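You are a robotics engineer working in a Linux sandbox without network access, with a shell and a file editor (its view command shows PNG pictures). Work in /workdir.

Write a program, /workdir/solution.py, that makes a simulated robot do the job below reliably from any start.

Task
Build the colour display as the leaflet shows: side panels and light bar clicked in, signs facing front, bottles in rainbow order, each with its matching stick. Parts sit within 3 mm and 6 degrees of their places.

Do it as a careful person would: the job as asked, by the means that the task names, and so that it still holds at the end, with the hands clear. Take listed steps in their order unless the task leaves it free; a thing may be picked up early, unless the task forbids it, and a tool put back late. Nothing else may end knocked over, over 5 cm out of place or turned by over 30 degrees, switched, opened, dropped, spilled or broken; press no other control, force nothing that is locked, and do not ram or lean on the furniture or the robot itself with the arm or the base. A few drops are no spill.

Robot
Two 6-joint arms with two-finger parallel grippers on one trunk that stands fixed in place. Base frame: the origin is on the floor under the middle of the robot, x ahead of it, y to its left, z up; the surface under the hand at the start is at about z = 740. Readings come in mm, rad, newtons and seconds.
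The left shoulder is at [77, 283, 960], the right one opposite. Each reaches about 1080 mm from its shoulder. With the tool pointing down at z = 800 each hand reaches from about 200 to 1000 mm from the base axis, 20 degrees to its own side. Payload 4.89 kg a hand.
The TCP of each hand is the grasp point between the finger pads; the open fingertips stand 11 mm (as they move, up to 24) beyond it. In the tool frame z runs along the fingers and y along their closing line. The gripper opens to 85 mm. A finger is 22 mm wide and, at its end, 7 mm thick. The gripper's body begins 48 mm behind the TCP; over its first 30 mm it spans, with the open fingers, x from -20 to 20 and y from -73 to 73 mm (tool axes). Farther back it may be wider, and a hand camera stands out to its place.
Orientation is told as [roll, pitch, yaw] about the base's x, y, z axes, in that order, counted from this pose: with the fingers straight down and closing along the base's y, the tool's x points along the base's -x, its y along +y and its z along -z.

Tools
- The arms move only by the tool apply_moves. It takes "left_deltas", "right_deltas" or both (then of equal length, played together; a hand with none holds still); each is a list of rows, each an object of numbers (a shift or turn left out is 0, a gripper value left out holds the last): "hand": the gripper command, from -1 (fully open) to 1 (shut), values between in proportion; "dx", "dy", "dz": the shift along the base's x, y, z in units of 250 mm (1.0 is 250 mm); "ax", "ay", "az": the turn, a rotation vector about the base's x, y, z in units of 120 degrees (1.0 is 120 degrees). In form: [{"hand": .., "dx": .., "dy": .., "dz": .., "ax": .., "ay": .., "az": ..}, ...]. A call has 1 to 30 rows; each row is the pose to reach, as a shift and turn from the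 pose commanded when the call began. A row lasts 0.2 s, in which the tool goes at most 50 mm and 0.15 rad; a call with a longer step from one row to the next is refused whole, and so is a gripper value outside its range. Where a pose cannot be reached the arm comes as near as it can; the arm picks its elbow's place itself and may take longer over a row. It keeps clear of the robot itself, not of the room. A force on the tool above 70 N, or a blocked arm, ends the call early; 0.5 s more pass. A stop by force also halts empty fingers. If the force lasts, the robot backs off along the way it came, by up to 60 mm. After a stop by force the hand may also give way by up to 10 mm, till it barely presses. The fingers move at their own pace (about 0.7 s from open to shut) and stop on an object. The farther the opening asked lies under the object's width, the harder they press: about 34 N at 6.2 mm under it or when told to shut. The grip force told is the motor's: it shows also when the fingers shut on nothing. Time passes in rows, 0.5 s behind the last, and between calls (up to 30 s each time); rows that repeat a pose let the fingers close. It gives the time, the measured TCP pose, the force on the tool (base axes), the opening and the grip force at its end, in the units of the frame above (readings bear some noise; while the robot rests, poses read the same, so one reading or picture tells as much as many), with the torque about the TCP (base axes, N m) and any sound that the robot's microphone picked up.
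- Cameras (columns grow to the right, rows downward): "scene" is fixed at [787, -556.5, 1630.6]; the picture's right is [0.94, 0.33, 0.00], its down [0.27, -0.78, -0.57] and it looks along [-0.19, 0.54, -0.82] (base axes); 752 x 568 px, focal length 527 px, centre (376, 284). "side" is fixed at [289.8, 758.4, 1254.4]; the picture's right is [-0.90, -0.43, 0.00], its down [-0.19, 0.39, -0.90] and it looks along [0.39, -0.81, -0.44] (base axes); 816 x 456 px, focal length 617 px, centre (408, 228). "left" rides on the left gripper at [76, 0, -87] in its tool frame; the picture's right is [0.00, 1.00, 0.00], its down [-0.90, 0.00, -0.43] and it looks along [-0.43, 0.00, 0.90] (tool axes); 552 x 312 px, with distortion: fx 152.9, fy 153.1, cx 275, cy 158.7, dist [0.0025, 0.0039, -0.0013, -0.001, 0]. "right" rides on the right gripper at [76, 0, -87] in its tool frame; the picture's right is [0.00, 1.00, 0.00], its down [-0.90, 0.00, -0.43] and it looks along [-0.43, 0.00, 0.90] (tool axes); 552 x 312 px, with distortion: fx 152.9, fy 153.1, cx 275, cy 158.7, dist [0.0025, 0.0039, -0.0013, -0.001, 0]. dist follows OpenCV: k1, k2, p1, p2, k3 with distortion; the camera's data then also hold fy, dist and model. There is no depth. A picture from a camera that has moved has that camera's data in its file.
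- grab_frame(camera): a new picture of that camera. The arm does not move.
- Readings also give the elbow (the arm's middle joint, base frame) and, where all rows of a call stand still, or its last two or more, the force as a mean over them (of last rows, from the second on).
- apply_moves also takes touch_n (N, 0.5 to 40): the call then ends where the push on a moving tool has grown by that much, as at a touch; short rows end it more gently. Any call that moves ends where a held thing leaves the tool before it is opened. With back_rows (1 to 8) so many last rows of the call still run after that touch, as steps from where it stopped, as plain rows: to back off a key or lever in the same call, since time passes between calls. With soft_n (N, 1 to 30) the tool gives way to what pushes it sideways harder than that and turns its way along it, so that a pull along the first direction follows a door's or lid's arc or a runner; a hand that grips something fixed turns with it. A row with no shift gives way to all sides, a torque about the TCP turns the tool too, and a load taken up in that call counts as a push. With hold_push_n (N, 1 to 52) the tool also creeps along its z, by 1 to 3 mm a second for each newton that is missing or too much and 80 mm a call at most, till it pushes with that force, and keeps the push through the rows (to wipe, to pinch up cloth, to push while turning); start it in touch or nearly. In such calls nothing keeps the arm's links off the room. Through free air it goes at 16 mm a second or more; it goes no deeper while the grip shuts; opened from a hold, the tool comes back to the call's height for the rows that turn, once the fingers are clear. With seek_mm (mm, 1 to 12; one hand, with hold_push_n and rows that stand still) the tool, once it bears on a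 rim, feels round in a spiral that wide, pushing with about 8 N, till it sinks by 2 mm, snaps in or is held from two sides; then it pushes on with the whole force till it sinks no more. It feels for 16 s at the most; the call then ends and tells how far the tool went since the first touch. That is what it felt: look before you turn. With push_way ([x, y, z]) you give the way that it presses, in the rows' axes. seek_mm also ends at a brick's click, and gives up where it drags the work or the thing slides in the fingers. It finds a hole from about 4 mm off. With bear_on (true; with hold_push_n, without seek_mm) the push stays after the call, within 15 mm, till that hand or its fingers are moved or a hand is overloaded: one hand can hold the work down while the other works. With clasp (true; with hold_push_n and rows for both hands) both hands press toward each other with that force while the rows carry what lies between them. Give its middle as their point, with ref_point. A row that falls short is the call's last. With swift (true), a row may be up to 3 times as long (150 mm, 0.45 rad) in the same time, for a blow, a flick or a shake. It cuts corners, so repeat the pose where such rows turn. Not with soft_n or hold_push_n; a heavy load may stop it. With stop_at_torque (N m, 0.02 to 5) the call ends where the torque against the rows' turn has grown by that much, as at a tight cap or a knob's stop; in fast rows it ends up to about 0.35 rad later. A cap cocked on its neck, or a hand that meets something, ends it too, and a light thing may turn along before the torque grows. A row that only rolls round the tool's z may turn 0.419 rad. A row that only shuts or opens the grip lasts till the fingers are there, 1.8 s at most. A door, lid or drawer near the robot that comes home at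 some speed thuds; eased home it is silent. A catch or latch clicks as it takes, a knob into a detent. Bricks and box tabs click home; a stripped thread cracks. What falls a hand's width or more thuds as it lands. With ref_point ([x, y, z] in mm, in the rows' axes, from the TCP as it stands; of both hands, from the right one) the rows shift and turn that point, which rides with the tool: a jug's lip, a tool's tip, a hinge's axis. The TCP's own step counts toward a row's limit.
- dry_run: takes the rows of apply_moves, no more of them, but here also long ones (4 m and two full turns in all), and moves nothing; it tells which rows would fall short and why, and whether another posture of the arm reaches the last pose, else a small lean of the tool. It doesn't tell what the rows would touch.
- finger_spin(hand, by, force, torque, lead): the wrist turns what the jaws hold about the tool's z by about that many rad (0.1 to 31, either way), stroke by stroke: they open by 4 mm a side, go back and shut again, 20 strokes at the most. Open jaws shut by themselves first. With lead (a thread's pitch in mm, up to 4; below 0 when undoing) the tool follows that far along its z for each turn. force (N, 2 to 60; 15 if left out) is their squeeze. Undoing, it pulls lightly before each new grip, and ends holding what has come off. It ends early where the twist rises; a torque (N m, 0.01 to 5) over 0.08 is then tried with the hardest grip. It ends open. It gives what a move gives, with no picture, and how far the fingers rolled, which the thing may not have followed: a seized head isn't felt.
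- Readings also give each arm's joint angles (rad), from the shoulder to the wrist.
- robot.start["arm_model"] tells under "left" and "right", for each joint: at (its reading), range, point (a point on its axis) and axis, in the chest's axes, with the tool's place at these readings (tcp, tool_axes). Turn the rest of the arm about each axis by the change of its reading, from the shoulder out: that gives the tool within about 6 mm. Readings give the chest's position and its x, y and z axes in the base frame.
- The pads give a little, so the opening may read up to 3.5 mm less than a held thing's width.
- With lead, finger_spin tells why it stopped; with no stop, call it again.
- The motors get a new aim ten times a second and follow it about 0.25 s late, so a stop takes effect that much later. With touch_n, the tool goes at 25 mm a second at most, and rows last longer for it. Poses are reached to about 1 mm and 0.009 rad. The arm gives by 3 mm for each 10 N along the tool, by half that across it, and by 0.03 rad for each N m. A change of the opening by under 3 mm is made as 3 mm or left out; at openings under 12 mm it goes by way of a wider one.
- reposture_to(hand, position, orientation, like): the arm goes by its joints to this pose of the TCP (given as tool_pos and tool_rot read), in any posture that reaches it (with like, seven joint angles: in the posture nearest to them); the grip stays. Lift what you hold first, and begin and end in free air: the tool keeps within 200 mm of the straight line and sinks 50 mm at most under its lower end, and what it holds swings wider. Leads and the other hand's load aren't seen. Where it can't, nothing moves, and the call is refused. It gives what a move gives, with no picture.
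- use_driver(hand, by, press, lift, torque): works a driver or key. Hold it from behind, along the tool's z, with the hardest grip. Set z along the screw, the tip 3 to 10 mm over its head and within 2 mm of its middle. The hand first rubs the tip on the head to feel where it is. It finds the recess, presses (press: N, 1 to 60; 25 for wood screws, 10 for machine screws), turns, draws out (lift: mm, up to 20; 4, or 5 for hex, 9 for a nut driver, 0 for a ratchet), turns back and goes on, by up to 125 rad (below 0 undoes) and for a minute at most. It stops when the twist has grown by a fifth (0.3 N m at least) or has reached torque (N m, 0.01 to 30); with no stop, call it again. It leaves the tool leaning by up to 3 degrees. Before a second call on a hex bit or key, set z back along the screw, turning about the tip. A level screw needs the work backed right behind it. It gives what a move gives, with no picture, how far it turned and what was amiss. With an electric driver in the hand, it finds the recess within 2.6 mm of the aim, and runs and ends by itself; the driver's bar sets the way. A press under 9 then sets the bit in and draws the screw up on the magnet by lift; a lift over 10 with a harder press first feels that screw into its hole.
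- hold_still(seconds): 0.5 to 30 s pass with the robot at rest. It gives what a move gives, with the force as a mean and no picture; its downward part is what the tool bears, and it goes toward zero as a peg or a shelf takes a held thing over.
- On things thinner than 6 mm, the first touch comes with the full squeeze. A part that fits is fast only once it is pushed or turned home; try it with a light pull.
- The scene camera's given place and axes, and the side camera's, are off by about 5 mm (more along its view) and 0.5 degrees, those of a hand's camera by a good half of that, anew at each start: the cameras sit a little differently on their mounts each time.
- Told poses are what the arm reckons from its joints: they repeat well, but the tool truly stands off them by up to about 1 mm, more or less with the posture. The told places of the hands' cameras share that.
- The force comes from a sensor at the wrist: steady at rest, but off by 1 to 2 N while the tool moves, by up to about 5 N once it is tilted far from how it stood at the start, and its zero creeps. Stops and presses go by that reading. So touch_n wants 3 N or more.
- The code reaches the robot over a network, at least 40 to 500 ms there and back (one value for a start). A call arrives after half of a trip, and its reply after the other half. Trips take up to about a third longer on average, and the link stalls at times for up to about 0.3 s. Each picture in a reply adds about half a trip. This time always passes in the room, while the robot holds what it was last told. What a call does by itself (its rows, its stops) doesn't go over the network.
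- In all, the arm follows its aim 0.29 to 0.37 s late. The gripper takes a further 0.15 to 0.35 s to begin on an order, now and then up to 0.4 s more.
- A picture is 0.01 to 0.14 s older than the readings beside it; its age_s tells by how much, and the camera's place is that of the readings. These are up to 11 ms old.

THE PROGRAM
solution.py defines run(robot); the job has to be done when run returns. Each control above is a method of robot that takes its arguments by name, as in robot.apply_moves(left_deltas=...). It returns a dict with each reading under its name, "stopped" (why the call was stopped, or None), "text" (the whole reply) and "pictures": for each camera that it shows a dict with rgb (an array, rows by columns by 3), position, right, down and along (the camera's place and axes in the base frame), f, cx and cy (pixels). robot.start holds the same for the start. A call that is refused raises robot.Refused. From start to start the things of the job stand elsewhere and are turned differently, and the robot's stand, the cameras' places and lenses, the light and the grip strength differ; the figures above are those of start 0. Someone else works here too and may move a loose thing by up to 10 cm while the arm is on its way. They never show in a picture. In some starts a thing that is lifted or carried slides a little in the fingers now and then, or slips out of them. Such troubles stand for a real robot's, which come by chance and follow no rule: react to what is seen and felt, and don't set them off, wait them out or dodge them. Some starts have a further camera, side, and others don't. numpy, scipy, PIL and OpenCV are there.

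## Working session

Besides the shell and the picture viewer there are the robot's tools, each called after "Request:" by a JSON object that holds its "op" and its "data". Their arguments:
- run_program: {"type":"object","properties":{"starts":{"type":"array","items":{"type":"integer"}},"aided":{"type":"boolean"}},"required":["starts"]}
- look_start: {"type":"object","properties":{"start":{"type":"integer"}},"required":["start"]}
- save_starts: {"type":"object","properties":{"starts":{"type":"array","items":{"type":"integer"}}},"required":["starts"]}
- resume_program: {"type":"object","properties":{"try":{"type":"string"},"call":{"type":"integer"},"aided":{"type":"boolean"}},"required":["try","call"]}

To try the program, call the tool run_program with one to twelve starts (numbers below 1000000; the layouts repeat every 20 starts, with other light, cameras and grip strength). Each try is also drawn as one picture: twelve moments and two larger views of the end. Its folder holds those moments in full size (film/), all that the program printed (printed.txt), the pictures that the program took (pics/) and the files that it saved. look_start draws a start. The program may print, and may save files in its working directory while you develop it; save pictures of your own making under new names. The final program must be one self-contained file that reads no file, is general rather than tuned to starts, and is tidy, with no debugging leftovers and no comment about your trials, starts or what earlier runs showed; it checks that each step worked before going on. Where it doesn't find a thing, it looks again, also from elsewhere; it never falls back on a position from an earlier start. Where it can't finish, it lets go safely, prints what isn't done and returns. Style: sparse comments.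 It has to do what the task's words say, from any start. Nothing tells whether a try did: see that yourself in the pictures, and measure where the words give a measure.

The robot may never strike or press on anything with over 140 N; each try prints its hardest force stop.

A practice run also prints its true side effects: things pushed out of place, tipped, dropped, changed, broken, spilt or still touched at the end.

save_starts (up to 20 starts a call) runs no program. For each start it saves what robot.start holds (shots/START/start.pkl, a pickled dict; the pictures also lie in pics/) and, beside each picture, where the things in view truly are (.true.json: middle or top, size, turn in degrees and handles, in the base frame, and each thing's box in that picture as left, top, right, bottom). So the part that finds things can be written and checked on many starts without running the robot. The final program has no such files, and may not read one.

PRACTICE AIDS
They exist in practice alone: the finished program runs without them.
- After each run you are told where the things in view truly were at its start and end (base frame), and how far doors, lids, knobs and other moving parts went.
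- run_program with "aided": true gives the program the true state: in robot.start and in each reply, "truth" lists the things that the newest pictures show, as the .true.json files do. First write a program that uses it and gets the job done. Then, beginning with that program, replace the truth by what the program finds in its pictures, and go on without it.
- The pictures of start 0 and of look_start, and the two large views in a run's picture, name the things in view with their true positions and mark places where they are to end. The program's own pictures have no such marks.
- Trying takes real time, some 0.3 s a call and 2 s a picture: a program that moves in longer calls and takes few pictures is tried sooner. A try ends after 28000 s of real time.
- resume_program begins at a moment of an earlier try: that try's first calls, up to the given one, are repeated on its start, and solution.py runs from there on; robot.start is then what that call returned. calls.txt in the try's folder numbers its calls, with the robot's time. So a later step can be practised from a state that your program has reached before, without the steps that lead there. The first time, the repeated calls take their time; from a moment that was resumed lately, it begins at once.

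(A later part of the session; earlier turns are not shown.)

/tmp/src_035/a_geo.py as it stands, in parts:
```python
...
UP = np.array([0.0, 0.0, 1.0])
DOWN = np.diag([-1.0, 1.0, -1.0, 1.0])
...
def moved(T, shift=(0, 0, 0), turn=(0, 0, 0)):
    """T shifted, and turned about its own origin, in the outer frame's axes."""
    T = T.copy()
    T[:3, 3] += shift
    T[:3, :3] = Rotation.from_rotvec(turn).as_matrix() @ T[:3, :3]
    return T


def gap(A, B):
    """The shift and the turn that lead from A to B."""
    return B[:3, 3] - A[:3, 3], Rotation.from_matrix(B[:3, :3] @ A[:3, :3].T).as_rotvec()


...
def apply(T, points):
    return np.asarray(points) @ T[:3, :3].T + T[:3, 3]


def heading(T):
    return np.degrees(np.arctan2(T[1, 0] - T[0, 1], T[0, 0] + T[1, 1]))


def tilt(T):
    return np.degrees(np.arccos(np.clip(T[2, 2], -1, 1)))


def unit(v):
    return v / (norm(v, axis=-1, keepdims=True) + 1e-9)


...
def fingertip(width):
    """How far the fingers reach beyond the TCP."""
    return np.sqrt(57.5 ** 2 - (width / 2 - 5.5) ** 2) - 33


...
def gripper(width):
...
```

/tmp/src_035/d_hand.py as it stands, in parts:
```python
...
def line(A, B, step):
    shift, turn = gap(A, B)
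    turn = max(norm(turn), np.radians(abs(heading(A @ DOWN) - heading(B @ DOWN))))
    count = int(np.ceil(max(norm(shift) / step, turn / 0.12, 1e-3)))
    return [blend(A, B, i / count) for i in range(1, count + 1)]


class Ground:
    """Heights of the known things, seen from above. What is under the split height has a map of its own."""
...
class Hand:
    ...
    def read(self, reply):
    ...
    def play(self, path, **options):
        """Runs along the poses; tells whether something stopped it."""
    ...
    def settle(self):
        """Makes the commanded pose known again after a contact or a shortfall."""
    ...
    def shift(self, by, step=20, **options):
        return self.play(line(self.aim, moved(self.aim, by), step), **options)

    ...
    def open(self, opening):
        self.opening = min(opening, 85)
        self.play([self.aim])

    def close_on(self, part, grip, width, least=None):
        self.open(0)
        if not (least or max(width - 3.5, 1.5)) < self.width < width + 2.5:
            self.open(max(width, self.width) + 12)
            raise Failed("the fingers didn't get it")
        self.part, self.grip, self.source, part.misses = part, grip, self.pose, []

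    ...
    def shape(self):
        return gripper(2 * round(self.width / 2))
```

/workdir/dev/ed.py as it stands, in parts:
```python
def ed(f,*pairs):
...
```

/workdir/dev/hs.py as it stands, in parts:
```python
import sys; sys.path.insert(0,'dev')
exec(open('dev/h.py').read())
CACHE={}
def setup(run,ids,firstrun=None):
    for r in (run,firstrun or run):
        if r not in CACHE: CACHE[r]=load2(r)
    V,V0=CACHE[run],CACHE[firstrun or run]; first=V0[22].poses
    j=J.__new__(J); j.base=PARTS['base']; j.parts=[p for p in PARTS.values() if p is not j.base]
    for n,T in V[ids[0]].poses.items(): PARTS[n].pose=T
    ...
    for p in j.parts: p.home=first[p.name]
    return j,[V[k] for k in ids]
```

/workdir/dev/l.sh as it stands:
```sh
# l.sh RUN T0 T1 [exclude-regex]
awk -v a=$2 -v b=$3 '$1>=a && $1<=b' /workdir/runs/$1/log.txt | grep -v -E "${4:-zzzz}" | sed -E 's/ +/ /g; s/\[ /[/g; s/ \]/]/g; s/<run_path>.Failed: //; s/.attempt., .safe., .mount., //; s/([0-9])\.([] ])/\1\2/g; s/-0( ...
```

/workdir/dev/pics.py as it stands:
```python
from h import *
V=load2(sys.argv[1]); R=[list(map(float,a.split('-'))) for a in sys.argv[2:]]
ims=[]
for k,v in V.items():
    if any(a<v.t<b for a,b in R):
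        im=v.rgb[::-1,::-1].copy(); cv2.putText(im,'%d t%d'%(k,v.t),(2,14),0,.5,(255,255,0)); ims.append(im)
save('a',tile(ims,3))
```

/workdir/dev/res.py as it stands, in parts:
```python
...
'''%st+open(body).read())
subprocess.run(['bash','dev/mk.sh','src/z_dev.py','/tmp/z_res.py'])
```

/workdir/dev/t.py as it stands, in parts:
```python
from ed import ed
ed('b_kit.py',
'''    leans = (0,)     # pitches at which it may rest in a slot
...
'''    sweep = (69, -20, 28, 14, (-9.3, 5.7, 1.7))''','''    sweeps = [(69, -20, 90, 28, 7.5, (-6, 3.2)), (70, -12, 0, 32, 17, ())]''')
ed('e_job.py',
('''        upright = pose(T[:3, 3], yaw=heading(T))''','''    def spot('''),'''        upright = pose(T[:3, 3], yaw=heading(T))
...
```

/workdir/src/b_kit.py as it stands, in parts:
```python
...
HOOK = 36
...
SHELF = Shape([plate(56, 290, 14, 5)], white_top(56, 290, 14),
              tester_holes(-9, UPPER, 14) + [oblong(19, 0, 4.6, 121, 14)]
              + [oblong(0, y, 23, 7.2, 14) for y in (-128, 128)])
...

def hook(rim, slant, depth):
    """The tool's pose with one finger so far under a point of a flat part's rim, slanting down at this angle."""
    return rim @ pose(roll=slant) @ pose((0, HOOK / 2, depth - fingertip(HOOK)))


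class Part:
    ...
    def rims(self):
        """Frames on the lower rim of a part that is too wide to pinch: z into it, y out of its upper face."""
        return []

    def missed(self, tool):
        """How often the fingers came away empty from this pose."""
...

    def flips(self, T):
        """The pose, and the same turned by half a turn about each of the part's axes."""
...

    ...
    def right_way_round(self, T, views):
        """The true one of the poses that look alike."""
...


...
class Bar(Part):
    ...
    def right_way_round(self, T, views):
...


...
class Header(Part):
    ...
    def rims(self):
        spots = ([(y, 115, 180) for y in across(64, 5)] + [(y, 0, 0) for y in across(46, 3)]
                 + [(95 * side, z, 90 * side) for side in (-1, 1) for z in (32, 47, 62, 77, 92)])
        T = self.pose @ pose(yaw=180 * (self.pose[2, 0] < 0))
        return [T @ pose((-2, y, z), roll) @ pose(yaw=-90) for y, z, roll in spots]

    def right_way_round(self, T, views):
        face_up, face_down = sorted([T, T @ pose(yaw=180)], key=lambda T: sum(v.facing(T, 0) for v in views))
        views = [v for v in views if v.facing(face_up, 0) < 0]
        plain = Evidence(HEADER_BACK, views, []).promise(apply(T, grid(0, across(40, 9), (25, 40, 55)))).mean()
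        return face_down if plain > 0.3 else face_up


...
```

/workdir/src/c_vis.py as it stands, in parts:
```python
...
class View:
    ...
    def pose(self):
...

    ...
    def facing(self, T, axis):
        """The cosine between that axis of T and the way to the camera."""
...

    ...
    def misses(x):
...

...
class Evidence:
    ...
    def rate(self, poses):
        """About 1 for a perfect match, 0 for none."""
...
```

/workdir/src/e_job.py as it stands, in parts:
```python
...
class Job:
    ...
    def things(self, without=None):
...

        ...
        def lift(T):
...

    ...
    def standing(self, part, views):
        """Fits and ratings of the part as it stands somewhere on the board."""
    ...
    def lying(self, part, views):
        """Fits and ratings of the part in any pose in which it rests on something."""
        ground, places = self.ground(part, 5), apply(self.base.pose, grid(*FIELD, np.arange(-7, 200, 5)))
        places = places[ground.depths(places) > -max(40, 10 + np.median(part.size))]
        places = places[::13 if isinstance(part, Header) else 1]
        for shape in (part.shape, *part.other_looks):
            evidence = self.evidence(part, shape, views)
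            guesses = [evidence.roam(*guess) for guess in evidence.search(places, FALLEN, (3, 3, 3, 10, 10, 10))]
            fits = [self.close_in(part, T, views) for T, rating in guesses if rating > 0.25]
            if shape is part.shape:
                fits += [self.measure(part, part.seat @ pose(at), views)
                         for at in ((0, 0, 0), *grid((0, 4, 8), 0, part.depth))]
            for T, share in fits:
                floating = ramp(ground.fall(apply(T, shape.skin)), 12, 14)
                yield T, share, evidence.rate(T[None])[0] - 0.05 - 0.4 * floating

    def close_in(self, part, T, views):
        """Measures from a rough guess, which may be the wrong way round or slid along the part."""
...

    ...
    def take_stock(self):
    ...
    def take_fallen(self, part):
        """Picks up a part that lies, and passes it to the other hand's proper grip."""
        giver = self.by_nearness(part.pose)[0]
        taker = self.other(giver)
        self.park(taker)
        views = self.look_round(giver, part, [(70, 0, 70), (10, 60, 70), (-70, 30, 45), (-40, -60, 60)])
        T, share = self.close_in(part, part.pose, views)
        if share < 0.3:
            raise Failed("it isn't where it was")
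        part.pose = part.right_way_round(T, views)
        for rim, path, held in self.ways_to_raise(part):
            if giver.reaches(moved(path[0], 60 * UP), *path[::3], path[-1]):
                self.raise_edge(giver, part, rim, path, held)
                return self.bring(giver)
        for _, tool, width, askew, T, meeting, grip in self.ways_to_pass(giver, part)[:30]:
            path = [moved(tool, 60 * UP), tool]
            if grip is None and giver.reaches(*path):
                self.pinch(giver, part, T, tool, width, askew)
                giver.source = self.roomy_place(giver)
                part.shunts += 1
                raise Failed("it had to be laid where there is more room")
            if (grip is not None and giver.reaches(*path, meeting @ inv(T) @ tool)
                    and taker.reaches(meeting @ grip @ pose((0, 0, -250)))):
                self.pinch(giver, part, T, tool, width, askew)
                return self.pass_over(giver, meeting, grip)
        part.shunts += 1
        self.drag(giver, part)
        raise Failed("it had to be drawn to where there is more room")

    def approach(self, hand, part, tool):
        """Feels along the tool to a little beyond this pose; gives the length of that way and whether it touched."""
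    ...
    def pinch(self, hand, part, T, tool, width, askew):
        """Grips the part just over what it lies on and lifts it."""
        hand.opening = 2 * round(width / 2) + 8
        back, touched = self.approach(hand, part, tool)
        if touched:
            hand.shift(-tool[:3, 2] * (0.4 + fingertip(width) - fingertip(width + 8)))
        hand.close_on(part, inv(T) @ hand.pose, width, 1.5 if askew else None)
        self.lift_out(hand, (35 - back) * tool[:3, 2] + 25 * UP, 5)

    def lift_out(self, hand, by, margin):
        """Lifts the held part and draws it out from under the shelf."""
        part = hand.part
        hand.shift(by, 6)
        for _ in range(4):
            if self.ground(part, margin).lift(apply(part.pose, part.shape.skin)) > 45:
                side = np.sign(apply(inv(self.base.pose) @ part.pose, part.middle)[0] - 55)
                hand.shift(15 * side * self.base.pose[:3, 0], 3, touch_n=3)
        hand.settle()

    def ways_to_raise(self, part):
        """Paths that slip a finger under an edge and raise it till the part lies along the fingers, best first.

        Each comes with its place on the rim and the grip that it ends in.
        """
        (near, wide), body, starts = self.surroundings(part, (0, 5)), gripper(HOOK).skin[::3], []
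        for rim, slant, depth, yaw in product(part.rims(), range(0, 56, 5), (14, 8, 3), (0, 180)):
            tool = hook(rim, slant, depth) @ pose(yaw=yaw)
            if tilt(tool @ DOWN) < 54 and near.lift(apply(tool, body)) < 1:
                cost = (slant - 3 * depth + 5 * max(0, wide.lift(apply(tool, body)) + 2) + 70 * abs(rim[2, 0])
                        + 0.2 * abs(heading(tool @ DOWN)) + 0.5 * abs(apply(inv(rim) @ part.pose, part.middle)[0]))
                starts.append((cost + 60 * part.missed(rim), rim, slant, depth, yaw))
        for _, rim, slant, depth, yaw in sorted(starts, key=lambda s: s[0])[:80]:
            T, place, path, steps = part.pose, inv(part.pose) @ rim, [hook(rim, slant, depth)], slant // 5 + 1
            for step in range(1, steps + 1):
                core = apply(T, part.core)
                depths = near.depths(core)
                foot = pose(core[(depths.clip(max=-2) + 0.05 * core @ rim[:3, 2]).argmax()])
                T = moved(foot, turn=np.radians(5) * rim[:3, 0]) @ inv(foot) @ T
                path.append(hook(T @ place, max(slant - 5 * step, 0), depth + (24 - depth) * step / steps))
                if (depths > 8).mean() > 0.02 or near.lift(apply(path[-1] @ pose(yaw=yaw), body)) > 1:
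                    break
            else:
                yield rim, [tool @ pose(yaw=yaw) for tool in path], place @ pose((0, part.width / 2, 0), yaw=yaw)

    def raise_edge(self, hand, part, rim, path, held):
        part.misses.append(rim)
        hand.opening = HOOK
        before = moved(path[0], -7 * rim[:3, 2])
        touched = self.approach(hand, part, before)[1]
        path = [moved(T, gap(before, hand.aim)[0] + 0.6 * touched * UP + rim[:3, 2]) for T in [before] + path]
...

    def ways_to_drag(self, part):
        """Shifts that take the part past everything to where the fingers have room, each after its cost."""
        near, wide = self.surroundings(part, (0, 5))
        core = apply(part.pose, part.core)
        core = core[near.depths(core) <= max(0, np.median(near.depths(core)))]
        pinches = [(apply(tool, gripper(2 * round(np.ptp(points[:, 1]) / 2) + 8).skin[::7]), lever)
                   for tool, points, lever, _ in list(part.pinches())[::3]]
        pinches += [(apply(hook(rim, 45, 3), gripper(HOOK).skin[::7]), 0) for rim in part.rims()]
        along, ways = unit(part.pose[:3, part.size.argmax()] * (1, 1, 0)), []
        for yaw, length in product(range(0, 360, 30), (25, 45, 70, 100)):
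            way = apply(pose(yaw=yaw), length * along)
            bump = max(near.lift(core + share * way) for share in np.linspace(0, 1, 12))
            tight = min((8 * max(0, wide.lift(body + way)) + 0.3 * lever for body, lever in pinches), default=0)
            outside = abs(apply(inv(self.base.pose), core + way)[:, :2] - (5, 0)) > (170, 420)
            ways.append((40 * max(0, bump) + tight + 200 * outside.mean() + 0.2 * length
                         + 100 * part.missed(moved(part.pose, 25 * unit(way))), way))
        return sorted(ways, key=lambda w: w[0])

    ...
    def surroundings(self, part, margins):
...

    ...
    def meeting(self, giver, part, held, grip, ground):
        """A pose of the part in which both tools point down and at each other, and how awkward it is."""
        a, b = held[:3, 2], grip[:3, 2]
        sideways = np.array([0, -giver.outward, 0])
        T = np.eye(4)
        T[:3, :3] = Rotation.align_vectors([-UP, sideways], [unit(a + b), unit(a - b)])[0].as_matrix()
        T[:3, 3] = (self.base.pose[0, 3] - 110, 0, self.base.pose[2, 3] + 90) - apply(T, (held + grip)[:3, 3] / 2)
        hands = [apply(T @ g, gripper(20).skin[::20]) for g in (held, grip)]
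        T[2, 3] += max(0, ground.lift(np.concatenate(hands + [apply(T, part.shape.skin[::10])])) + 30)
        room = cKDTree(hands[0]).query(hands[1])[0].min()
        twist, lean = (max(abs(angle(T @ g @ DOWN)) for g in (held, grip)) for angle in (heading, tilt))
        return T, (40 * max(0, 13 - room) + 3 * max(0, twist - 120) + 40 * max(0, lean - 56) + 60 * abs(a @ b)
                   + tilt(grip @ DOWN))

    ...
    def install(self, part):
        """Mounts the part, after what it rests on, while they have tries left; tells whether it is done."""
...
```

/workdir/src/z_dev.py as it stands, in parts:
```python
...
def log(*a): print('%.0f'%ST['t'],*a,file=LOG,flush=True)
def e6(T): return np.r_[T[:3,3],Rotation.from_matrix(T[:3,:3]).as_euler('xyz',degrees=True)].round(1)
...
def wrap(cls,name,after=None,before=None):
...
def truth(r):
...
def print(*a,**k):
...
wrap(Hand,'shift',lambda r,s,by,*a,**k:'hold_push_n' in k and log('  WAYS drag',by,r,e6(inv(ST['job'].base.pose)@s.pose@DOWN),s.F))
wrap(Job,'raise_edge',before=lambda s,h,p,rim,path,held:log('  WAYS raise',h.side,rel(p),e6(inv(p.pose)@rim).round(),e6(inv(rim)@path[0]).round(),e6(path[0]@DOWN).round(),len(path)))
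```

View /workdir/v/a.png

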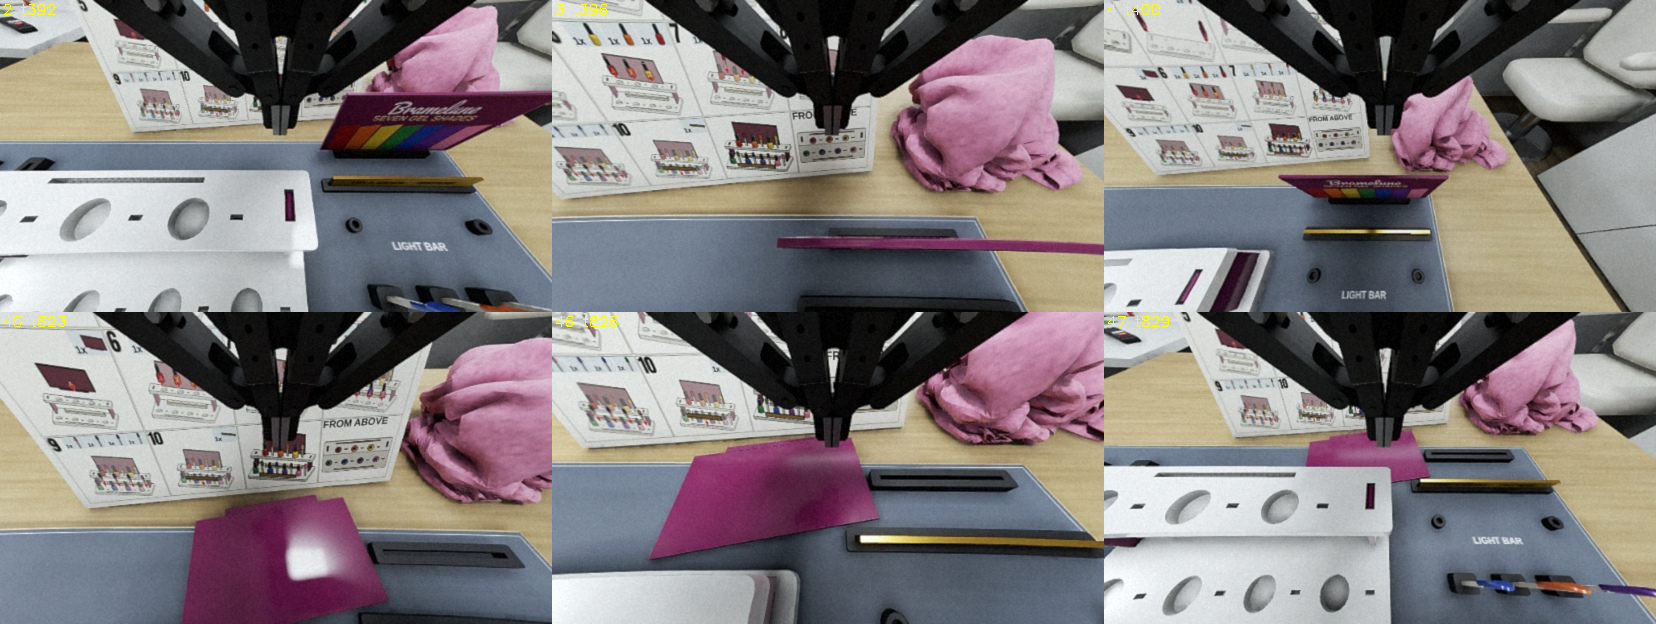

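```bash
cd /workdir; python3 - <<'E'
import sys; sys.path.insert(0,'dev')
from ed import ed
ed('e_job.py',('''    def lift_out(self''','''    def ways_to_drag'''),
'''    def lift_out(self, hand, by, margin):
        """Lifts the held part and draws it out from under the shelf."""
        part = hand.part
        hand.shift(by, 6)
        near, = self.surroundings(part, (0,))
        roof = Ground([thing for thing in self.things(part) if thing[0] is SHELF], 0, margin)
        body = np.r_[apply(part.pose, part.shape.skin[::3]), apply(hand.pose, hand.shape.skin[::10])]

        def cost(way):
            bumps = [max(0, near.lift(body + share * way)) for share in np.linspace(0.2, 1, 7)]
            return 100 * (roof.lift(body + way) > 15) + 10 * np.mean(bumps) + 0.3 * norm(way)

        ways = [apply(pose(yaw=yaw), (length, 0, 0)) for length in range(0, 76, 15) for yaw in range(0, 360, 45)]
        hand.shift(min(ways, key=cost), 3, touch_n=3)
        hand.settle()

    def ways_to_raise(self, part):
        """Paths that slip a finger under an edge and raise it till the part lies along the fingers, best first.

        Each comes after its place on the rim and the tool's turn.
        """
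        (near, wide), body, starts = self.surroundings(part, (0, 5)), gripper(HOOK).skin[::3], []
        for place, slant, depth, yaw in product(part.rims(), range(0, 56, 5), (14, 8, 3), (0, 180)):
            rim = part.pose @ place
            tool = hook(rim, slant, depth, yaw)
            if tilt(tool @ DOWN) < 57 and near.lift(apply(tool, body)) < 1 and part.missed(place) < 2:
                tight = np.clip(wide.lift(apply(tool, body)) + 2, 0, (8, 200)) @ (4, 1.5)
                cost = (slant + 8 * max(0, slant - 38) - 3 * depth + tight + 70 * abs(rim[2, 0])
                        + 0.2 * abs(heading(tool @ DOWN)) + 0.5 * abs(apply(inv(place), part.middle)[0]))
                starts.append((cost + 80 * part.missed(place), place, slant, depth, yaw))
        for _, place, slant, depth, yaw in sorted(starts, key=lambda s: s[0])[:80]:
            T, rim, steps = part.pose, part.pose @ place, slant // 5 + 1
            path = [hook(rim, slant, depth, yaw)]
            for step in range(1, steps + 1):
                core = apply(T, part.core)
                depths = near.depths(core)
                foot = pose(core[(depths.clip(max=-2) + 0.05 * core @ rim[:3, 2]).argmax()])
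                T = moved(foot, turn=np.radians(5) * rim[:3, 0]) @ inv(foot) @ T
                path.append(hook(T @ place, max(slant - 5 * step, 0), depth + (28 - depth) * step / steps, yaw))
                if (depths > 8).mean() > 0.02 or near.lift(apply(path[-1], body)) > 1:
                    break
            else:
                yield place, yaw, path

    def raise_edge(self, hand, part, place, yaw, path):
        part.misses.append(place)
        hand.opening, inward = HOOK, (part.pose @ place)[:3, 2]
        before = moved(path[0], -7 * inward)
        touched = self.approach(hand, part, before)[1]
        path = [moved(T, gap(before, hand.aim)[0] + 0.6 * touched * UP) for T in [before] + path]
        hand.play([T for a, b in zip(path, path[1:]) for T in line(a, b, 5)], touch_n=15)
        hand.close_on(part, place @ pose((0, part.width / 2, 0), yaw=yaw), part.width)
        self.lift_out(hand, 15 * UP, 20)

''',
'''25 * UP, 5)
''','''25 * UP, 7.5)
''',
'''        for rim, path, held in self.ways_to_raise(part):''','''        for place, yaw, path in self.ways_to_raise(part):''',
'''self.raise_edge(giver, part, rim, path, held)''','''self.raise_edge(giver, part, place, yaw, path)''',
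'''        T[:3, :3] = Rotation.align_vectors([-UP, sideways], [unit(a + b), unit(a - b)])[0].as_matrix()
''','''        if abs(a @ b) > 0.99:
            return T, np.inf
        T[:3, :3] = Rotation.align_vectors([-UP, sideways], [unit(a + b), unit(a - b)])[0].as_matrix()
''')
ed('b_kit.py','def hook(rim, slant, depth):','def hook(rim, slant, depth, yaw=0):','depth - fingertip(HOOK)))','depth - fingertip(HOOK)), yaw=yaw)',
'''        T = self.pose @ pose(yaw=180 * (self.pose[2, 0] < 0))
        return [T @ pose((-2, y, z), roll) @ pose(yaw=-90) for y, z, roll in spots]
''','''        face_down = pose(yaw=180 * (self.pose[2, 0] < 0))
        return [face_down @ pose((-2, y, z), roll) @ pose(yaw=-90) for y, z, roll in spots]
''','"""Frames on the lower rim','"""Places on the lower rim',
'''        views = [v for v in views if v.facing(face_up, 0) < 0]
''','''        views = sorted(views, key=lambda v: v.facing(face_up, 0))[:1 + len(views) // 4]
''')
ed('e_job.py','''apply(hook(rim, 45, 3), gripper(HOOK).skin[::7]), 0) for rim in part.rims()]''','''apply(hook(part.pose @ place, 38, 3), gripper(HOOK).skin[::7]), 0) for place in part.rims()]''')
ed('z_dev.py',("wrap(Job,'raise_edge'",None),"""wrap(Job,'raise_edge',before=lambda s,h,p,pl,yaw,path:log('  WAYS raise',h.side,pl[:3,3].round(),e6(inv(p.pose@pl)@path[0]).round(),e6(path[0]@DOWN).round(),len(path)))
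__import__('warnings').filterwarnings('ignore','Gimbal')
""")
E
cat > /tmp/e.py <<'E'
exec(open('dev/hs.py').read())
p=PARTS['header sign']
j,vs=setup('037_start44',[2,3,4],'035_start44'); print(vs[-1].truth['header sign'])
for T,a,b in [*j.standing(p,vs),*j.lying(p,vs)]: print(e6(inv(j.base.pose)@T),'%.2f %.2f'%(a,b),e6(p.right_way_round(T,vs))[5])
j,vs=setup('037_start44',[45,46,47,48],'035_start44'); T,s=j.close_in(p,p.pose,vs); p.pose=p.right_way_round(T,vs)
for pl,yaw,path in list(j.ways_to_raise(p))[:8]: print(pl[:3,3].round(),e6(inv(p.pose@pl)@path[0]).round())
print([(round(c),w.round()) for c,w in j.ways_to_drag(p)[:4]])
E
python3 /tmp/e.py
```

```text
{'name': 'header sign', 'centre': [688.0, -379.0, 809.0], 'size': [190.0, 4.0, 114.0], 'yaw': -90.0, 'tilt': 7, 'foot_top_z': [752.0, 866.0]}
[ 139.98 -275.71    1.25    0.13   -3.02    0.05] 0.43 0.65 0.08894257174646422
[ 139.98 -275.71    1.25   -0.13    3.02 -179.95] 0.43 0.26 0.08889838634437734
[ 193.04 -401.27    2.02   -0.02   -2.18 -132.73] 0.10 0.31 -132.69327193326572
[ 193.04 -401.27    2.02    0.02    2.18   47.27] 0.10 0.21 -132.6932641961167
[ 148.66 -278.22    1.94   -0.05    7.38 -179.92] 0.79 0.14 0.11503950541889582
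[ 124.8  -349.44  109.58 -108.53  -12.86    7.22] 0.21 -0.39 -172.7441464049857
[ 134.45 -342.58   95.96  -90.38    4.7  -134.8 ] 0.18 -0.25 -134.76199611233193
[  71.09 -285.26  188.4  -179.08  -37.86   -0.22] 0.32 -0.11 179.81944413945013
[58.99  0.1  77.99  0.02  0.   -0.06] 0.07 -0.06 -0.02519483042946792
[58.66 -2.18 88.06 -0.04  0.01  0.1 ] 0.09 -0.06 0.13595285550039835
[65.38 -1.28 86.32 -0.26 -0.32 -0.11] 0.29 -0.05 -0.07623125986412793
[66.98 -1.69 84.92 -0.59 -3.4  -0.25] 0.36 -0.06 -0.2096503722909914
[ 223.65 -351.11  134.32 -174.59    8.04  -75.24] 0.31 -0.25 104.79918752985331
[ 242.3  -399.94   74.47  -90.94  -89.6    18.39] 0.14 -0.09 18.426471046835534
[ 195.33 -308.94   86.89   88.85  -14.86   -3.45] 0.21 -0.21 176.58128068531073
[  99.57 -261.69  158.6   163.7   -32.05    1.58] 0.27 -0.10 -178.38418784445153
[ -2. -95.  32.] [-0. 23. -2. 35.  0.  0.]
[ -2. -95.  32.] [-0. 26. -6. 35.  0.  0.]
[ -2. -95.  32.] [ 0. 27. -4. 40.  0.  0.]
[ -2. -95.  32.] [-0. 27. -2. 45.  0.  0.]
[ -2. -95.  32.] [ 0. 27.  1. 50.  0.  0.]
[ -2. -95.  32.] [ 0. 27.  3. 55.  0.  0.]
[ -2. -95.  32.] [ -0.  23.  -2. -35.   0. 180.]
[ -2. -95.  32.] [ -0.  26.  -6. -35.   0. 180.]
[(84, array([-11.,  69.,   0.])), (104, array([-7., 44.,  0.])), (108, array([-4., 25.,  0.])), (120, array([16., 42.,  0.]))]
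```

```bash
cd /workdir; python3 - <<'E'
import sys; sys.path.insert(0,'dev')
from ed import ed
ed('e_job.py','evidence.rate(T[None])[0] - 0.05 - 0.4 * floating','evidence.rate(np.array(part.flips(T))).max() - 0.05 - 0.4 * floating')
E
cat > dev/db.sh <<'E'
# db.sh "CHANCE args" SEED NPARTS
cd /workdir; cat dev/z_drop.py > /tmp/c.py; cat >> /tmp/c.py <<F
CHANCE=dict($1); SEED=$2
def build(s):
    ST['job']=s
    for h in s.hands: h.settle()
    s.take_stock()
    for q in s.parts: q.tries=30
    for q in s.parts[:$3]:
        s.install(q); log('RESULT',q.name,q in s.done)
Job.build=build
F
bash dev/mk.sh src/z_dev.py /tmp/c.py
E
bash dev/db.sh "Header=2,Shelf=1" 5 5
```

```text
1818 solution.py
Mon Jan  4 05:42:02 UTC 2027
```

Request:
{"op": "run_program", "data": {"starts": [3,6,9,2], "aided": true}}

```text
start 3: the program ran to its end; ended at 679 s after 292 calls; force stops 0; side effects: none; picture: runs/038_start3/film.png
truly, at the start (base frame, mm): upper display shelf middle [779.0, -50.0, 756.0], turned -90.0 degrees; header sign middle [795.0, -328.0, 809.0], turned -90.0 degrees; red tester bottle middle [657.0, 160.0, 784.0], turned -115.0 degrees; orange tester bottle middle [592.0, 240.0, 784.0], turned -78.0 degrees; yellow tester bottle middle [657.0, 215.0, 784.0], turned -91.0 degrees; red tester stick middle [580.0, -383.0, 788.0], turned -90.0 degrees; orange tester stick middle [630.0, -314.0, 788.0], turned -90.0 degrees; yellow tester stick middle [580.0, -245.0, 788.0], turned -90.0 degrees; green tester bottle middle [592.0, 295.0, 784.0], turned -104.0 degrees; blue tester bottle middle [657.0, 270.0, 784.0], turned -67.0 degrees; purple tester bottle middle [592.0, 135.0, 784.0], turned -80.0 degrees; pink tester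 bottle middle [592.0, 185.0, 784.0], turned -93.0 degrees; green tester stick middle [580.0, -337.0, 788.0], turned -90.0 degrees; blue tester stick middle [630.0, -268.0, 788.0], turned -90.0 degrees; purple tester stick middle [630.0, -360.0, 788.0], turned -90.0 degrees; pink tester stick middle [580.0, -291.0, 788.0], turned -90.0 degrees
truly, at the end (base frame, mm): upper display shelf middle [689.0, -50.0, 830.0], turned -90.0 degrees; header sign middle [559.0, -43.0, 761.0], turned 87.0 degrees; red tester bottle middle [658.0, 160.0, 784.0], turned -115.0 degrees; orange tester bottle middle [593.0, 239.0, 784.0], turned -78.0 degrees; yellow tester bottle middle [658.0, 215.0, 784.0], turned -91.0 degrees; red tester stick middle [584.0, -384.0, 788.0], turned -90.0 degrees; orange tester stick middle [634.0, -314.0, 788.0], turned -90.0 degrees; yellow tester stick middle [584.0, -246.0, 788.0], turned -90.0 degrees; green tester bottle middle [593.0, 294.0, 784.0], turned -104.0 degrees; blue tester bottle middle [658.0, 270.0, 784.0], turned -67.0 degrees; purple tester bottle middle [593.0, 134.0, 784.0], turned -80.0 degrees; pink tester bottle middle [593.0, 184.0, 784.0], turned -93.0 degrees; green tester stick middle [584.0, -338.0, 788.0], turned -90.0 degrees; blue tester stick middle [634.0, -268.0, 788.0], turned -90.0 degrees; purple tester stick middle [634.0, -360.0, 788.0], turned -90.0 degrees; pink tester stick middle [584.0, -292.0, 788.0], turned -90.0 degrees
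shelf: dropped
header sign: dropped
Not done: red bottle, orange bottle, yellow bottle, red stick, orange stick, yellow stick, green bottle, blue bottle, purple bottle, pink bottle, green stick, blue stick, purple stick, pink stick, front sign

start 6: the program ran to its end; ended at 872 s after 368 calls; force stops 0; side effects: none; picture: runs/038_start6/film.png
truly, at the start (base frame, mm): upper display shelf middle [729.0, -150.0, 756.0], turned -90.0 degrees; header sign middle [745.0, -428.0, 809.0], turned -90.0 degrees; red tester bottle middle [607.0, 60.0, 784.0], turned -115.0 degrees; orange tester bottle middle [542.0, 140.0, 784.0], turned -78.0 degrees; yellow tester bottle middle [607.0, 115.0, 784.0], turned -91.0 degrees; red tester stick middle [530.0, -483.0, 788.0], turned -90.0 degrees; orange tester stick middle [580.0, -414.0, 788.0], turned -90.0 degrees; yellow tester stick middle [530.0, -345.0, 788.0], turned -90.0 degrees; green tester bottle middle [542.0, 195.0, 784.0], turned -104.0 degrees; blue tester bottle middle [607.0, 170.0, 784.0], turned -67.0 degrees; purple tester bottle middle [542.0, 35.0, 784.0], turned -80.0 degrees; pink tester bottle middle [542.0, 85.0, 784.0], turned -93.0 degrees; green tester stick middle [530.0, -437.0, 788.0], turned -90.0 degrees; blue tester stick middle [580.0, -368.0, 788.0], turned -90.0 degrees; purple tester stick middle [580.0, -460.0, 788.0], turned -90.0 degrees; pink tester stick middle [530.0, -391.0, 788.0], turned -90.0 degrees
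truly, at the end (base frame, mm): upper display shelf middle [639.0, -151.0, 830.0], turned -90.0 degrees; header sign middle [658.0, -151.0, 885.0], turned -90.0 degrees; red tester bottle middle [609.0, 59.0, 784.0], turned -115.0 degrees; orange tester bottle middle [543.0, 139.0, 784.0], turned -78.0 degrees; yellow tester bottle middle [608.0, 114.0, 784.0], turned -91.0 degrees; red tester stick middle [536.0, -484.0, 788.0], turned -90.0 degrees; orange tester stick middle [585.0, -415.0, 788.0], turned -90.0 degrees; yellow tester stick middle [535.0, -346.0, 788.0], turned -90.0 degrees; green tester bottle middle [543.0, 194.0, 784.0], turned -104.0 degrees; blue tester bottle middle [608.0, 169.0, 784.0], turned -67.0 degrees; purple tester bottle middle [544.0, 34.0, 784.0], turned -80.0 degrees; pink tester bottle middle [543.0, 84.0, 784.0], turned -93.0 degrees; green tester stick middle [535.0, -438.0, 788.0], turned -90.0 degrees; blue tester stick middle [585.0, -369.0, 788.0], turned -90.0 degrees; purple tester stick middle [586.0, -461.0, 788.0], turned -90.0 degrees; pink tester stick middle [535.0, -392.0, 788.0], turned -90.0 degrees
shelf: dropped
shelf: it is out of reach
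header sign: dropped
Not done: red bottle, orange bottle, yellow bottle, red stick, orange stick, yellow stick, green bottle, blue bottle, purple bottle, pink bottle, green stick, blue stick, purple stick, pink stick, front sign

start 9: the program ran to its end; ended at 764 s after 345 calls; force stops 0; side effects: none; picture: runs/038_start9/film.png
truly, at the start (base frame, mm): upper display shelf middle [829.0, -150.0, 756.0], turned -90.0 degrees; header sign middle [845.0, -428.0, 809.0], turned -90.0 degrees; red tester bottle middle [707.0, 60.0, 784.0], turned -115.0 degrees; orange tester bottle middle [642.0, 140.0, 784.0], turned -78.0 degrees; yellow tester bottle middle [707.0, 115.0, 784.0], turned -91.0 degrees; red tester stick middle [630.0, -483.0, 788.0], turned -90.0 degrees; orange tester stick middle [680.0, -414.0, 788.0], turned -90.0 degrees; yellow tester stick middle [630.0, -345.0, 788.0], turned -90.0 degrees; green tester bottle middle [642.0, 195.0, 784.0], turned -104.0 degrees; blue tester bottle middle [707.0, 170.0, 784.0], turned -67.0 degrees; purple tester bottle middle [642.0, 35.0, 784.0], turned -80.0 degrees; pink tester bottle middle [642.0, 85.0, 784.0], turned -93.0 degrees; green tester stick middle [630.0, -437.0, 788.0], turned -90.0 degrees; blue tester stick middle [680.0, -368.0, 788.0], turned -90.0 degrees; purple tester stick middle [680.0, -460.0, 788.0], turned -90.0 degrees; pink tester stick middle [630.0, -391.0, 788.0], turned -90.0 degrees
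truly, at the end (base frame, mm): upper display shelf middle [734.0, -150.0, 830.0], turned -89.0 degrees; header sign middle [750.0, -150.0, 885.0], turned -90.0 degrees; red tester bottle middle [707.0, 60.0, 784.0], turned -115.0 degrees; orange tester bottle middle [642.0, 140.0, 784.0], turned -78.0 degrees; yellow tester bottle middle [707.0, 115.0, 784.0], turned -91.0 degrees; red tester stick middle [631.0, -483.0, 788.0], turned -90.0 degrees; orange tester stick middle [681.0, -414.0, 788.0], turned -90.0 degrees; yellow tester stick middle [631.0, -345.0, 788.0], turned -90.0 degrees; green tester bottle middle [642.0, 195.0, 784.0], turned -104.0 degrees; blue tester bottle middle [707.0, 170.0, 784.0], turned -67.0 degrees; purple tester bottle middle [642.0, 35.0, 784.0], turned -80.0 degrees; pink tester bottle middle [642.0, 85.0, 784.0], turned -93.0 degrees; green tester stick middle [631.0, -437.0, 788.0], turned -90.0 degrees; blue tester stick middle [681.0, -368.0, 788.0], turned -90.0 degrees; purple tester stick middle [681.0, -460.0, 788.0], turned -90.0 degrees; pink tester stick middle [631.0, -391.0, 788.0], turned -90.0 degrees
shelf: dropped
header sign: dropped
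Not done: red bottle, orange bottle, yellow bottle, red stick, orange stick, yellow stick, green bottle, blue bottle, purple bottle, pink bottle, green stick, blue stick, purple stick, pink stick, front sign

start 2: the program ran to its end; ended at 909 s after 355 calls; force stops 0; side effects: none; picture: runs/038_start2/film.png
truly, at the start (base frame, mm): upper display shelf middle [836.0, 83.0, 756.0], turned 78.0 degrees; header sign middle [845.0, -228.0, 809.0], turned -90.0 degrees; red tester bottle middle [707.0, 260.0, 784.0], turned -115.0 degrees; orange tester bottle middle [642.0, 340.0, 784.0], turned -78.0 degrees; yellow tester bottle middle [707.0, 315.0, 784.0], turned -91.0 degrees; red tester stick middle [630.0, -283.0, 788.0], turned -90.0 degrees; orange tester stick middle [680.0, -214.0, 788.0], turned -90.0 degrees; yellow tester stick middle [630.0, -145.0, 788.0], turned -90.0 degrees; green tester bottle middle [642.0, 395.0, 784.0], turned -104.0 degrees; blue tester bottle middle [707.0, 370.0, 784.0], turned -67.0 degrees; purple tester bottle middle [642.0, 235.0, 784.0], turned -80.0 degrees; pink tester bottle middle [642.0, 285.0, 784.0], turned -93.0 degrees; green tester stick middle [630.0, -237.0, 788.0], turned -90.0 degrees; blue tester stick middle [680.0, -168.0, 788.0], turned -90.0 degrees; purple tester stick middle [680.0, -260.0, 788.0], turned -90.0 degrees; pink tester stick middle [630.0, -191.0, 788.0], turned -90.0 degrees
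truly, at the end (base frame, mm): upper display shelf middle [737.0, 50.0, 830.0], turned -90.0 degrees; header sign middle [845.0, -228.0, 809.0], turned -90.0 degrees; red tester bottle middle [707.0, 260.0, 784.0], turned -115.0 degrees; orange tester bottle middle [642.0, 340.0, 784.0], turned -78.0 degrees; yellow tester bottle middle [707.0, 315.0, 784.0], turned -91.0 degrees; red tester stick middle [630.0, -283.0, 788.0], turned -90.0 degrees; orange tester stick middle [680.0, -214.0, 788.0], turned -90.0 degrees; yellow tester stick middle [630.0, -145.0, 788.0], turned -90.0 degrees; green tester bottle middle [642.0, 395.0, 784.0], turned -104.0 degrees; blue tester bottle middle [707.0, 370.0, 784.0], turned -67.0 degrees; purple tester bottle middle [642.0, 235.0, 784.0], turned -80.0 degrees; pink tester bottle middle [642.0, 285.0, 784.0], turned -93.0 degrees; green tester stick middle [630.0, -237.0, 788.0], turned -90.0 degrees; blue tester stick middle [680.0, -168.0, 788.0], turned -90.0 degrees; purple tester stick middle [680.0, -260.0, 788.0], turned -90.0 degrees; pink tester stick middle [630.0, -191.0, 788.0], turned -90.0 degrees
shelf: dropped
header sign: it isn't where it was
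header sign: it isn't to be seen
Not done: header sign, red bottle, orange bottle, yellow bottle, red stick, orange stick, yellow stick, green bottle, blue bottle, purple bottle, pink bottle, green stick, blue stick, purple stick, pink stick, front sign
```

```bash
cd /workdir; for s in 3 6 9 2; do echo == $s; bash dev/l.sh 038_start$s 200 9000 'fit |search|SAYS|STOP|HELD|MOUNT|SEEK|dropped|INSPECT|DAB|panel|light bar|LETGO|CHECK|PRESS|DROP|GRIP|NOREACH' | cut -c1-130 | head -40; done
```

```text
== 3
247 MOVED upper display shelf [-2 0 -20] -90.0 0
261 SPOT shelf True [130.6 0.1 0 0 -0.1 0.2] ERR [0.7 0.1 0.4] tilt 0/0.1
300 RECOVERED shelf ERR [-0.1 0 0.4] tilt 0/0.1
313 RESULT shelf True
335 MOVED header sign [-50 75 -37] -101.0 44
349 SPOT header sign True [138 -210.2 0.4 0 -44.1 -10.6] ERR [0.4 0.1 -0.1] tilt 44/44.1
384 WAYS raise right [-2 0 115] [0 18 -9 0 0 180] [711 -246 849 -44 0 79] 2
398 MOVED header sign [2 -1 2] -101.0 41
400 MOVED header sign [7 0 5] -101.0 36
400 MOVED red tester stick [4 -1 0] -90.0 1
400 MOVED orange tester stick [4 0 0] -90.0 1
400 MOVED yellow tester stick [4 -1 0] -90.0 1
400 MOVED green tester stick [4 -1 0] -90.0 1
400 MOVED blue tester stick [4 0 0] -90.0 1
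400 MOVED purple tester stick [4 0 0] -90.0 1
400 MOVED pink tester stick [4 -1 0] -90.0 1
417 RECOVERED header sign ERR [-0.3 0.1 -1.3] tilt 0/0.6
425 MOVED header sign [-71 192 -35] -90.0 9
437 SPOT header sign False [84.1 -83.9 84.7 -0.1 -0.1 -0.1] ERR [9.5 2.3 85.5] tilt 9/0.2
519 SPOT header sign True [81.6 -87.8 0.9 -0.8 -8.4 0] ERR [-1.3 -1 1.1] tilt 9/8.4
565 WAYS raise right [-2 0 0] [0 19 -8 5 0 0] [731 -101 871 0 0 -90] 3
580 MOVED header sign [14 0 0] -90.0 5
582 MOVED header sign [7 0 0] -90.0 5
666 RECOVERED header sign ERR [0.1 -0.2 -14.4] tilt 179/0.9
676 MOVED header sign [-3 1 -3] 90.0 177
678 MOVED header sign [-6 0 0] 90.0 172
678 MOVED header sign [-132 5 -129] 88.0 82
678 MOVED header sign [-4 0 -3] 87.0 72
678 RESULT header sign True
678 END {'header sign': 72}
678 CPU 206.158683838
== 6
252 MOVED upper display shelf [-23 0 -20] -90.0 0
265 SPOT shelf True [108.5 0.3 -0.3 0 0 -0.4] ERR [-0.5 -0.2 -0.4] tilt 0/0.1
308 WAYS right [108.4 0.4 13.8 -180 0.1 179.6] 551 285 w56 a0.0 [708 -153 779 0 0 90] [466 -18 892 45 0 0] [508 18 896 -45 0 0]
359 OFF left [468 14 907.5 45 0 180] [-4.62 3.46 -0.24] [0 -0.26 -0.28] [-1.6 -0.2 0.3]
361 OFF left [468 14 907.5 45 0 180] [-3.72 4.26 2.56] [0 -0.25 -0.28] [-2.1 0.7 -0.5]
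362 TROUBLE it is out of reach ['mount', 'take', 'take_fallen', 'pass_over', 'bring', 'pass_over', 'travel', 'follow', 'follow']
389 SPOT shelf True [104.4 -40.5 28.2 -11.3 89.9 -11.6] ERR [0.4 -0.2 0.3] tilt 90/89.9
424 WAYS right [103.9 -40.5 29 175.1 89.7 174.8] 391 45 w14 a0.0 [708 -151 808 0 0 -90] [467 -16 894 45 0 0] [507 16 882 -45 0 0]
488 RECOVERED shelf ERR [0.1 0 -0.3] tilt 1/1.0
502 RESULT shelf True
526 MOVED header sign [-72 202 -23] -90.0 10
538 SPOT header sign False [85.9 -83 76.5 -0.2 -0.4 -0.1] ERR [9.5 -7.5 76.8] tilt 10/0.5
623 SPOT header sign True [85.1 -76 -0.4 0.1 -9.5 0] ERR [-0.4 -0.8 -0.9] tilt 10/9.5
670 WAYS right [78.1 -41.2 -1.7 0.1 -6 0] 1200 126 w4 a0.0 [663 -192 864 6 0 -90] [487 -50 919 0 -45 90] [487 50 932 0 -45 -90]
689 MOVED header sign [-3 0 0] -90.0 6
712 OFF left [487.5 22.3 906.4 1.3 -43 -91.2] [2.86 13.5 11.6] [-0.03 -0.01 0.01] [-1.8 44.4 29.5]
714 OFF left [487.5 22.3 906.4 1.3 -43 -91.2] [2.86 12.9 11.4] [-0.04 -0.01 0.01] [-1.7 43.4 28.7]
771 RECOVERED header sign ERR [-0.2 -0.6 -1.5] tilt 0/0.5
778 MOVED header sign [-47 90 -50] -103.0 45
793 SPOT header sign True [141.1 -196.6 0.2 -0.4 -45.2 -12.2] ERR [-0.4 -0.4 -0.4] tilt 45/45.2
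825 WAYS raise right [-2 0 115] [0 19 -6 -10 0 180] [666 -331 846 -35 0 77] 4
840 MOVED header sign [9 -2 8] -103.0 32
842 MOVED upper display shelf [3 -1 0] -90.0 0
842 MOVED header sign [8 -1 4] -103.0 28
842 MOVED red tester stick [5 -1 0] -90.0 1
842 MOVED orange tester stick [4 -1 0] -90.0 1
842 MOVED yellow tester stick [4 -1 0] -90.0 1
842 MOVED green tester stick [4 -1 0] -90.0 1
842 MOVED blue tester stick [4 -1 0] -90.0 1
842 MOVED purple tester stick [4 -1 0] -90.0 1
842 MOVED pink tester stick [4 -1 0] -90.0 1
859 RECOVERED header sign ERR [0 -0.5 -1.7] tilt 0/0.2
869 MOVED header sign [-2 0 0] -90.0 3
871 MOVED header sign [2 0 0] -90.0 0
872 RESULT header sign True
872 END {}
872 CPU 261.220828798
== 9
298 MOVED upper display shelf [8 5 -20] -90.0 180
311 SPOT shelf True [141.9 4.4 14.2 180 0.3 179.6] ERR [0.2 0.6 0.2] tilt 180/179.7
345 WAYS right [142.2 4.4 14.3 -180 -0.1 179.6] 593 117 w56 a0.0 [838 -148 767 0 0 -90] [606 -13 897 45 0 0] [565 13 907 -45 0 0]
448 RECOVERED shelf ERR [0.3 0.9 0.3] tilt 0/0.4
462 RESULT shelf True
484 MOVED header sign [-63 137 -27] -90.0 24
496 SPOT header sign True [109.1 -141.7 -0.6 0.1 -24 -0.8] ERR [0.4 0.2 -0.9] tilt 24/24.0
537 WAYS raise right [-2 0 115] [0 19 -8 5 0 0] [771 -291 868 19 0 -90] 3
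552 MOVED header sign [10 0 3] -90.0 14
554 MOVED header sign [13 0 1] -90.0 14
570 RECOVERED header sign ERR [-0.3 -0.3 -1] tilt 0/0.3
579 MOVED header sign [-78 212 -34] -89.0 4
590 SPOT header sign False [84.9 -83.4 85.3 0 0 0.1] ERR [13.2 -16.9 86.3] tilt 4/0.0
619 OFF left [666 -300.6 924.4 0 -10 0.6] [-2.61 12.64 0.59] [0 0 0] [-0.5 1 0.9]
623 OFF left [783.6 -69.4 924.4 0 10 0.6] [-12.78 0.78 -0.51] [0 0 0] [-0.3 0.9 0]
671 SPOT header sign True [75.6 -66.3 -0.2 -0.3 -3.7 0.1] ERR [0 0.4 0.6] tilt 4/3.7
717 WAYS raise right [-2 0 115] [0 18 -9 0 0 0] [777 -215 876 7 0 -90] 2
733 MOVED header sign [15 1 0] -89.0 2
750 RECOVERED header sign ERR [-0.1 0.5 -0.3] tilt 1/0.9
761 MOVED header sign [-2 0 0] -90.0 3
763 RESULT header sign True
763 END {'header sign': 3}
763 CPU 207.98073691
== 2
288 MOVED upper display shelf [-70 -17 7] -4.0 14
302 SPOT shelf False [84.8 19.2 70.3 0 0.2 67.3] ERR [17 3.2 42.8] tilt 14/0.2
387 SPOT shelf True [122 11.7 28.8 166 0.4 -94.4] ERR [52.4 -4.2 -12.5] tilt 14/166.0
437 WAYS left [65.9 15.8 27.3 14 1 86] 650 111 w56 a0.0 [786 64 786 -1 0 -4] [616 7 859 -45 0 0] [558 -7 882 44 10 -10]
527 RECOVERED shelf ERR [0.5 0.3 -0.7] tilt 2/1.1
542 RESULT shelf True
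558 TROUBLE it isn't where it was ['mount', 'take']
574 SPOT header sign False [143.1 -235.9 2.2 1.3 -0.4 13.5] ERR [-4 39.5 -0.6] tilt 0/1.4
659 SPOT header sign False [143.1 -235.9 2.2 1.3 -0.4 13.5] ERR [-4 39.5 -0.6] tilt 0/1.4
659 TROUBLE it isn't to be seen ['mount', 'seek']
691 SPOT header sign False [143.1 -235.9 2.2 1.3 -0.4 13.5] ERR [-4 39.5 -0.6] tilt 0/1.4
771 SPOT header sign False [143.1 -235.9 2.2 1.3 -0.4 13.5] ERR [-4 39.5 -0.6] tilt 0/1.4
771 TROUBLE it isn't to be seen ['mount', 'seek']
804 SPOT header sign False [143.1 -235.9 2.2 1.3 -0.4 13.5] ERR [-4 39.5 -0.6] tilt 0/1.4
888 SPOT header sign False [143.1 -235.9 2.2 1.3 -0.4 13.5] ERR [-4 39.5 -0.6] tilt 0/1.4
888 TROUBLE it isn't to be seen ['mount', 'seek']
909 RESULT header sign False
909 END {}
909 CPU 241.5730754
```

```bash
cd /workdir; grep -B4 -m1 "SPOT header" runs/038_start2/log.txt | cut -c1-220;  grep -E "CAL|SPOT" runs/038_start2/log.txt | head -8 | cut -c1-180; cd dev; python3 pics.py 038_start2 0-150; python3 - <<'E'
import cv2; a=cv2.imread('../v/a.png'); cv2.imwrite('../v/a.png',cv2.resize(a,None,fx=.6,fy=.6,interpolation=cv2.INTER_AREA))
E
```

```text
32 CAL left [697.1  49.9 748.8  -0.   -0.   -0. ] [ 0.8 -0.8  0.8 -0.  -0.1 -0.1] [1.02 1.   0.98] False
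60     fit calibrate white [12] [-1.7 -0.9  5.1  0.   0.   0.2] 0.36
82 CAL right [697.2  50.  749.4   0.   -0.   -0. ] [ 1.7 -0.   3.8 -0.2 -0.2  0.1] [1. 1. 1.] True
103     search [([841.0, -193.0, 751.0, -0.0, 0.0, -166.0], 0.25), ([828.0, -126.0, 751.0, -0.0, 0.0, -162.0], 0.2), ([856.0, -178.0, 751.0, -0.0, -0.0, 126.0], 0.18)]
103 SPOT header sign True [ 144.1 -237.     1.5    1.3   -0.4   13.7] ERR [-4.  39.5 -0.6] tilt 0/1.4
32 CAL left [697.1  49.9 748.8  -0.   -0.   -0. ] [ 0.8 -0.8  0.8 -0.  -0.1 -0.1] [1.02 1.   0.98] False
82 CAL right [697.2  50.  749.4   0.   -0.   -0. ] [ 1.7 -0.   3.8 -0.2 -0.2  0.1] [1. 1. 1.] True
103 SPOT header sign True [ 144.1 -237.     1.5    1.3   -0.4   13.7] ERR [-4.  39.5 -0.6] tilt 0/1.4
103 SPOT shelf True [139.   33.1  -0.8   0.    0.  168.4] ERR [ 0.2  0.  -0.4] tilt 0/0.0
103 SPOT light bar True [  42.6 -277.8    3.     0.4    0.4    0.4] 
103 SPOT front sign True [  93.8 -278.4    2.2   -0.5   -3.8   -1. ] 
103 SPOT right side panel True [104.8 299.6   1.4  -0.2   0.1   0.3] 
103 SPOT left side panel True [104.7 229.9   1.6  -0.    0.   -0. ] 
```

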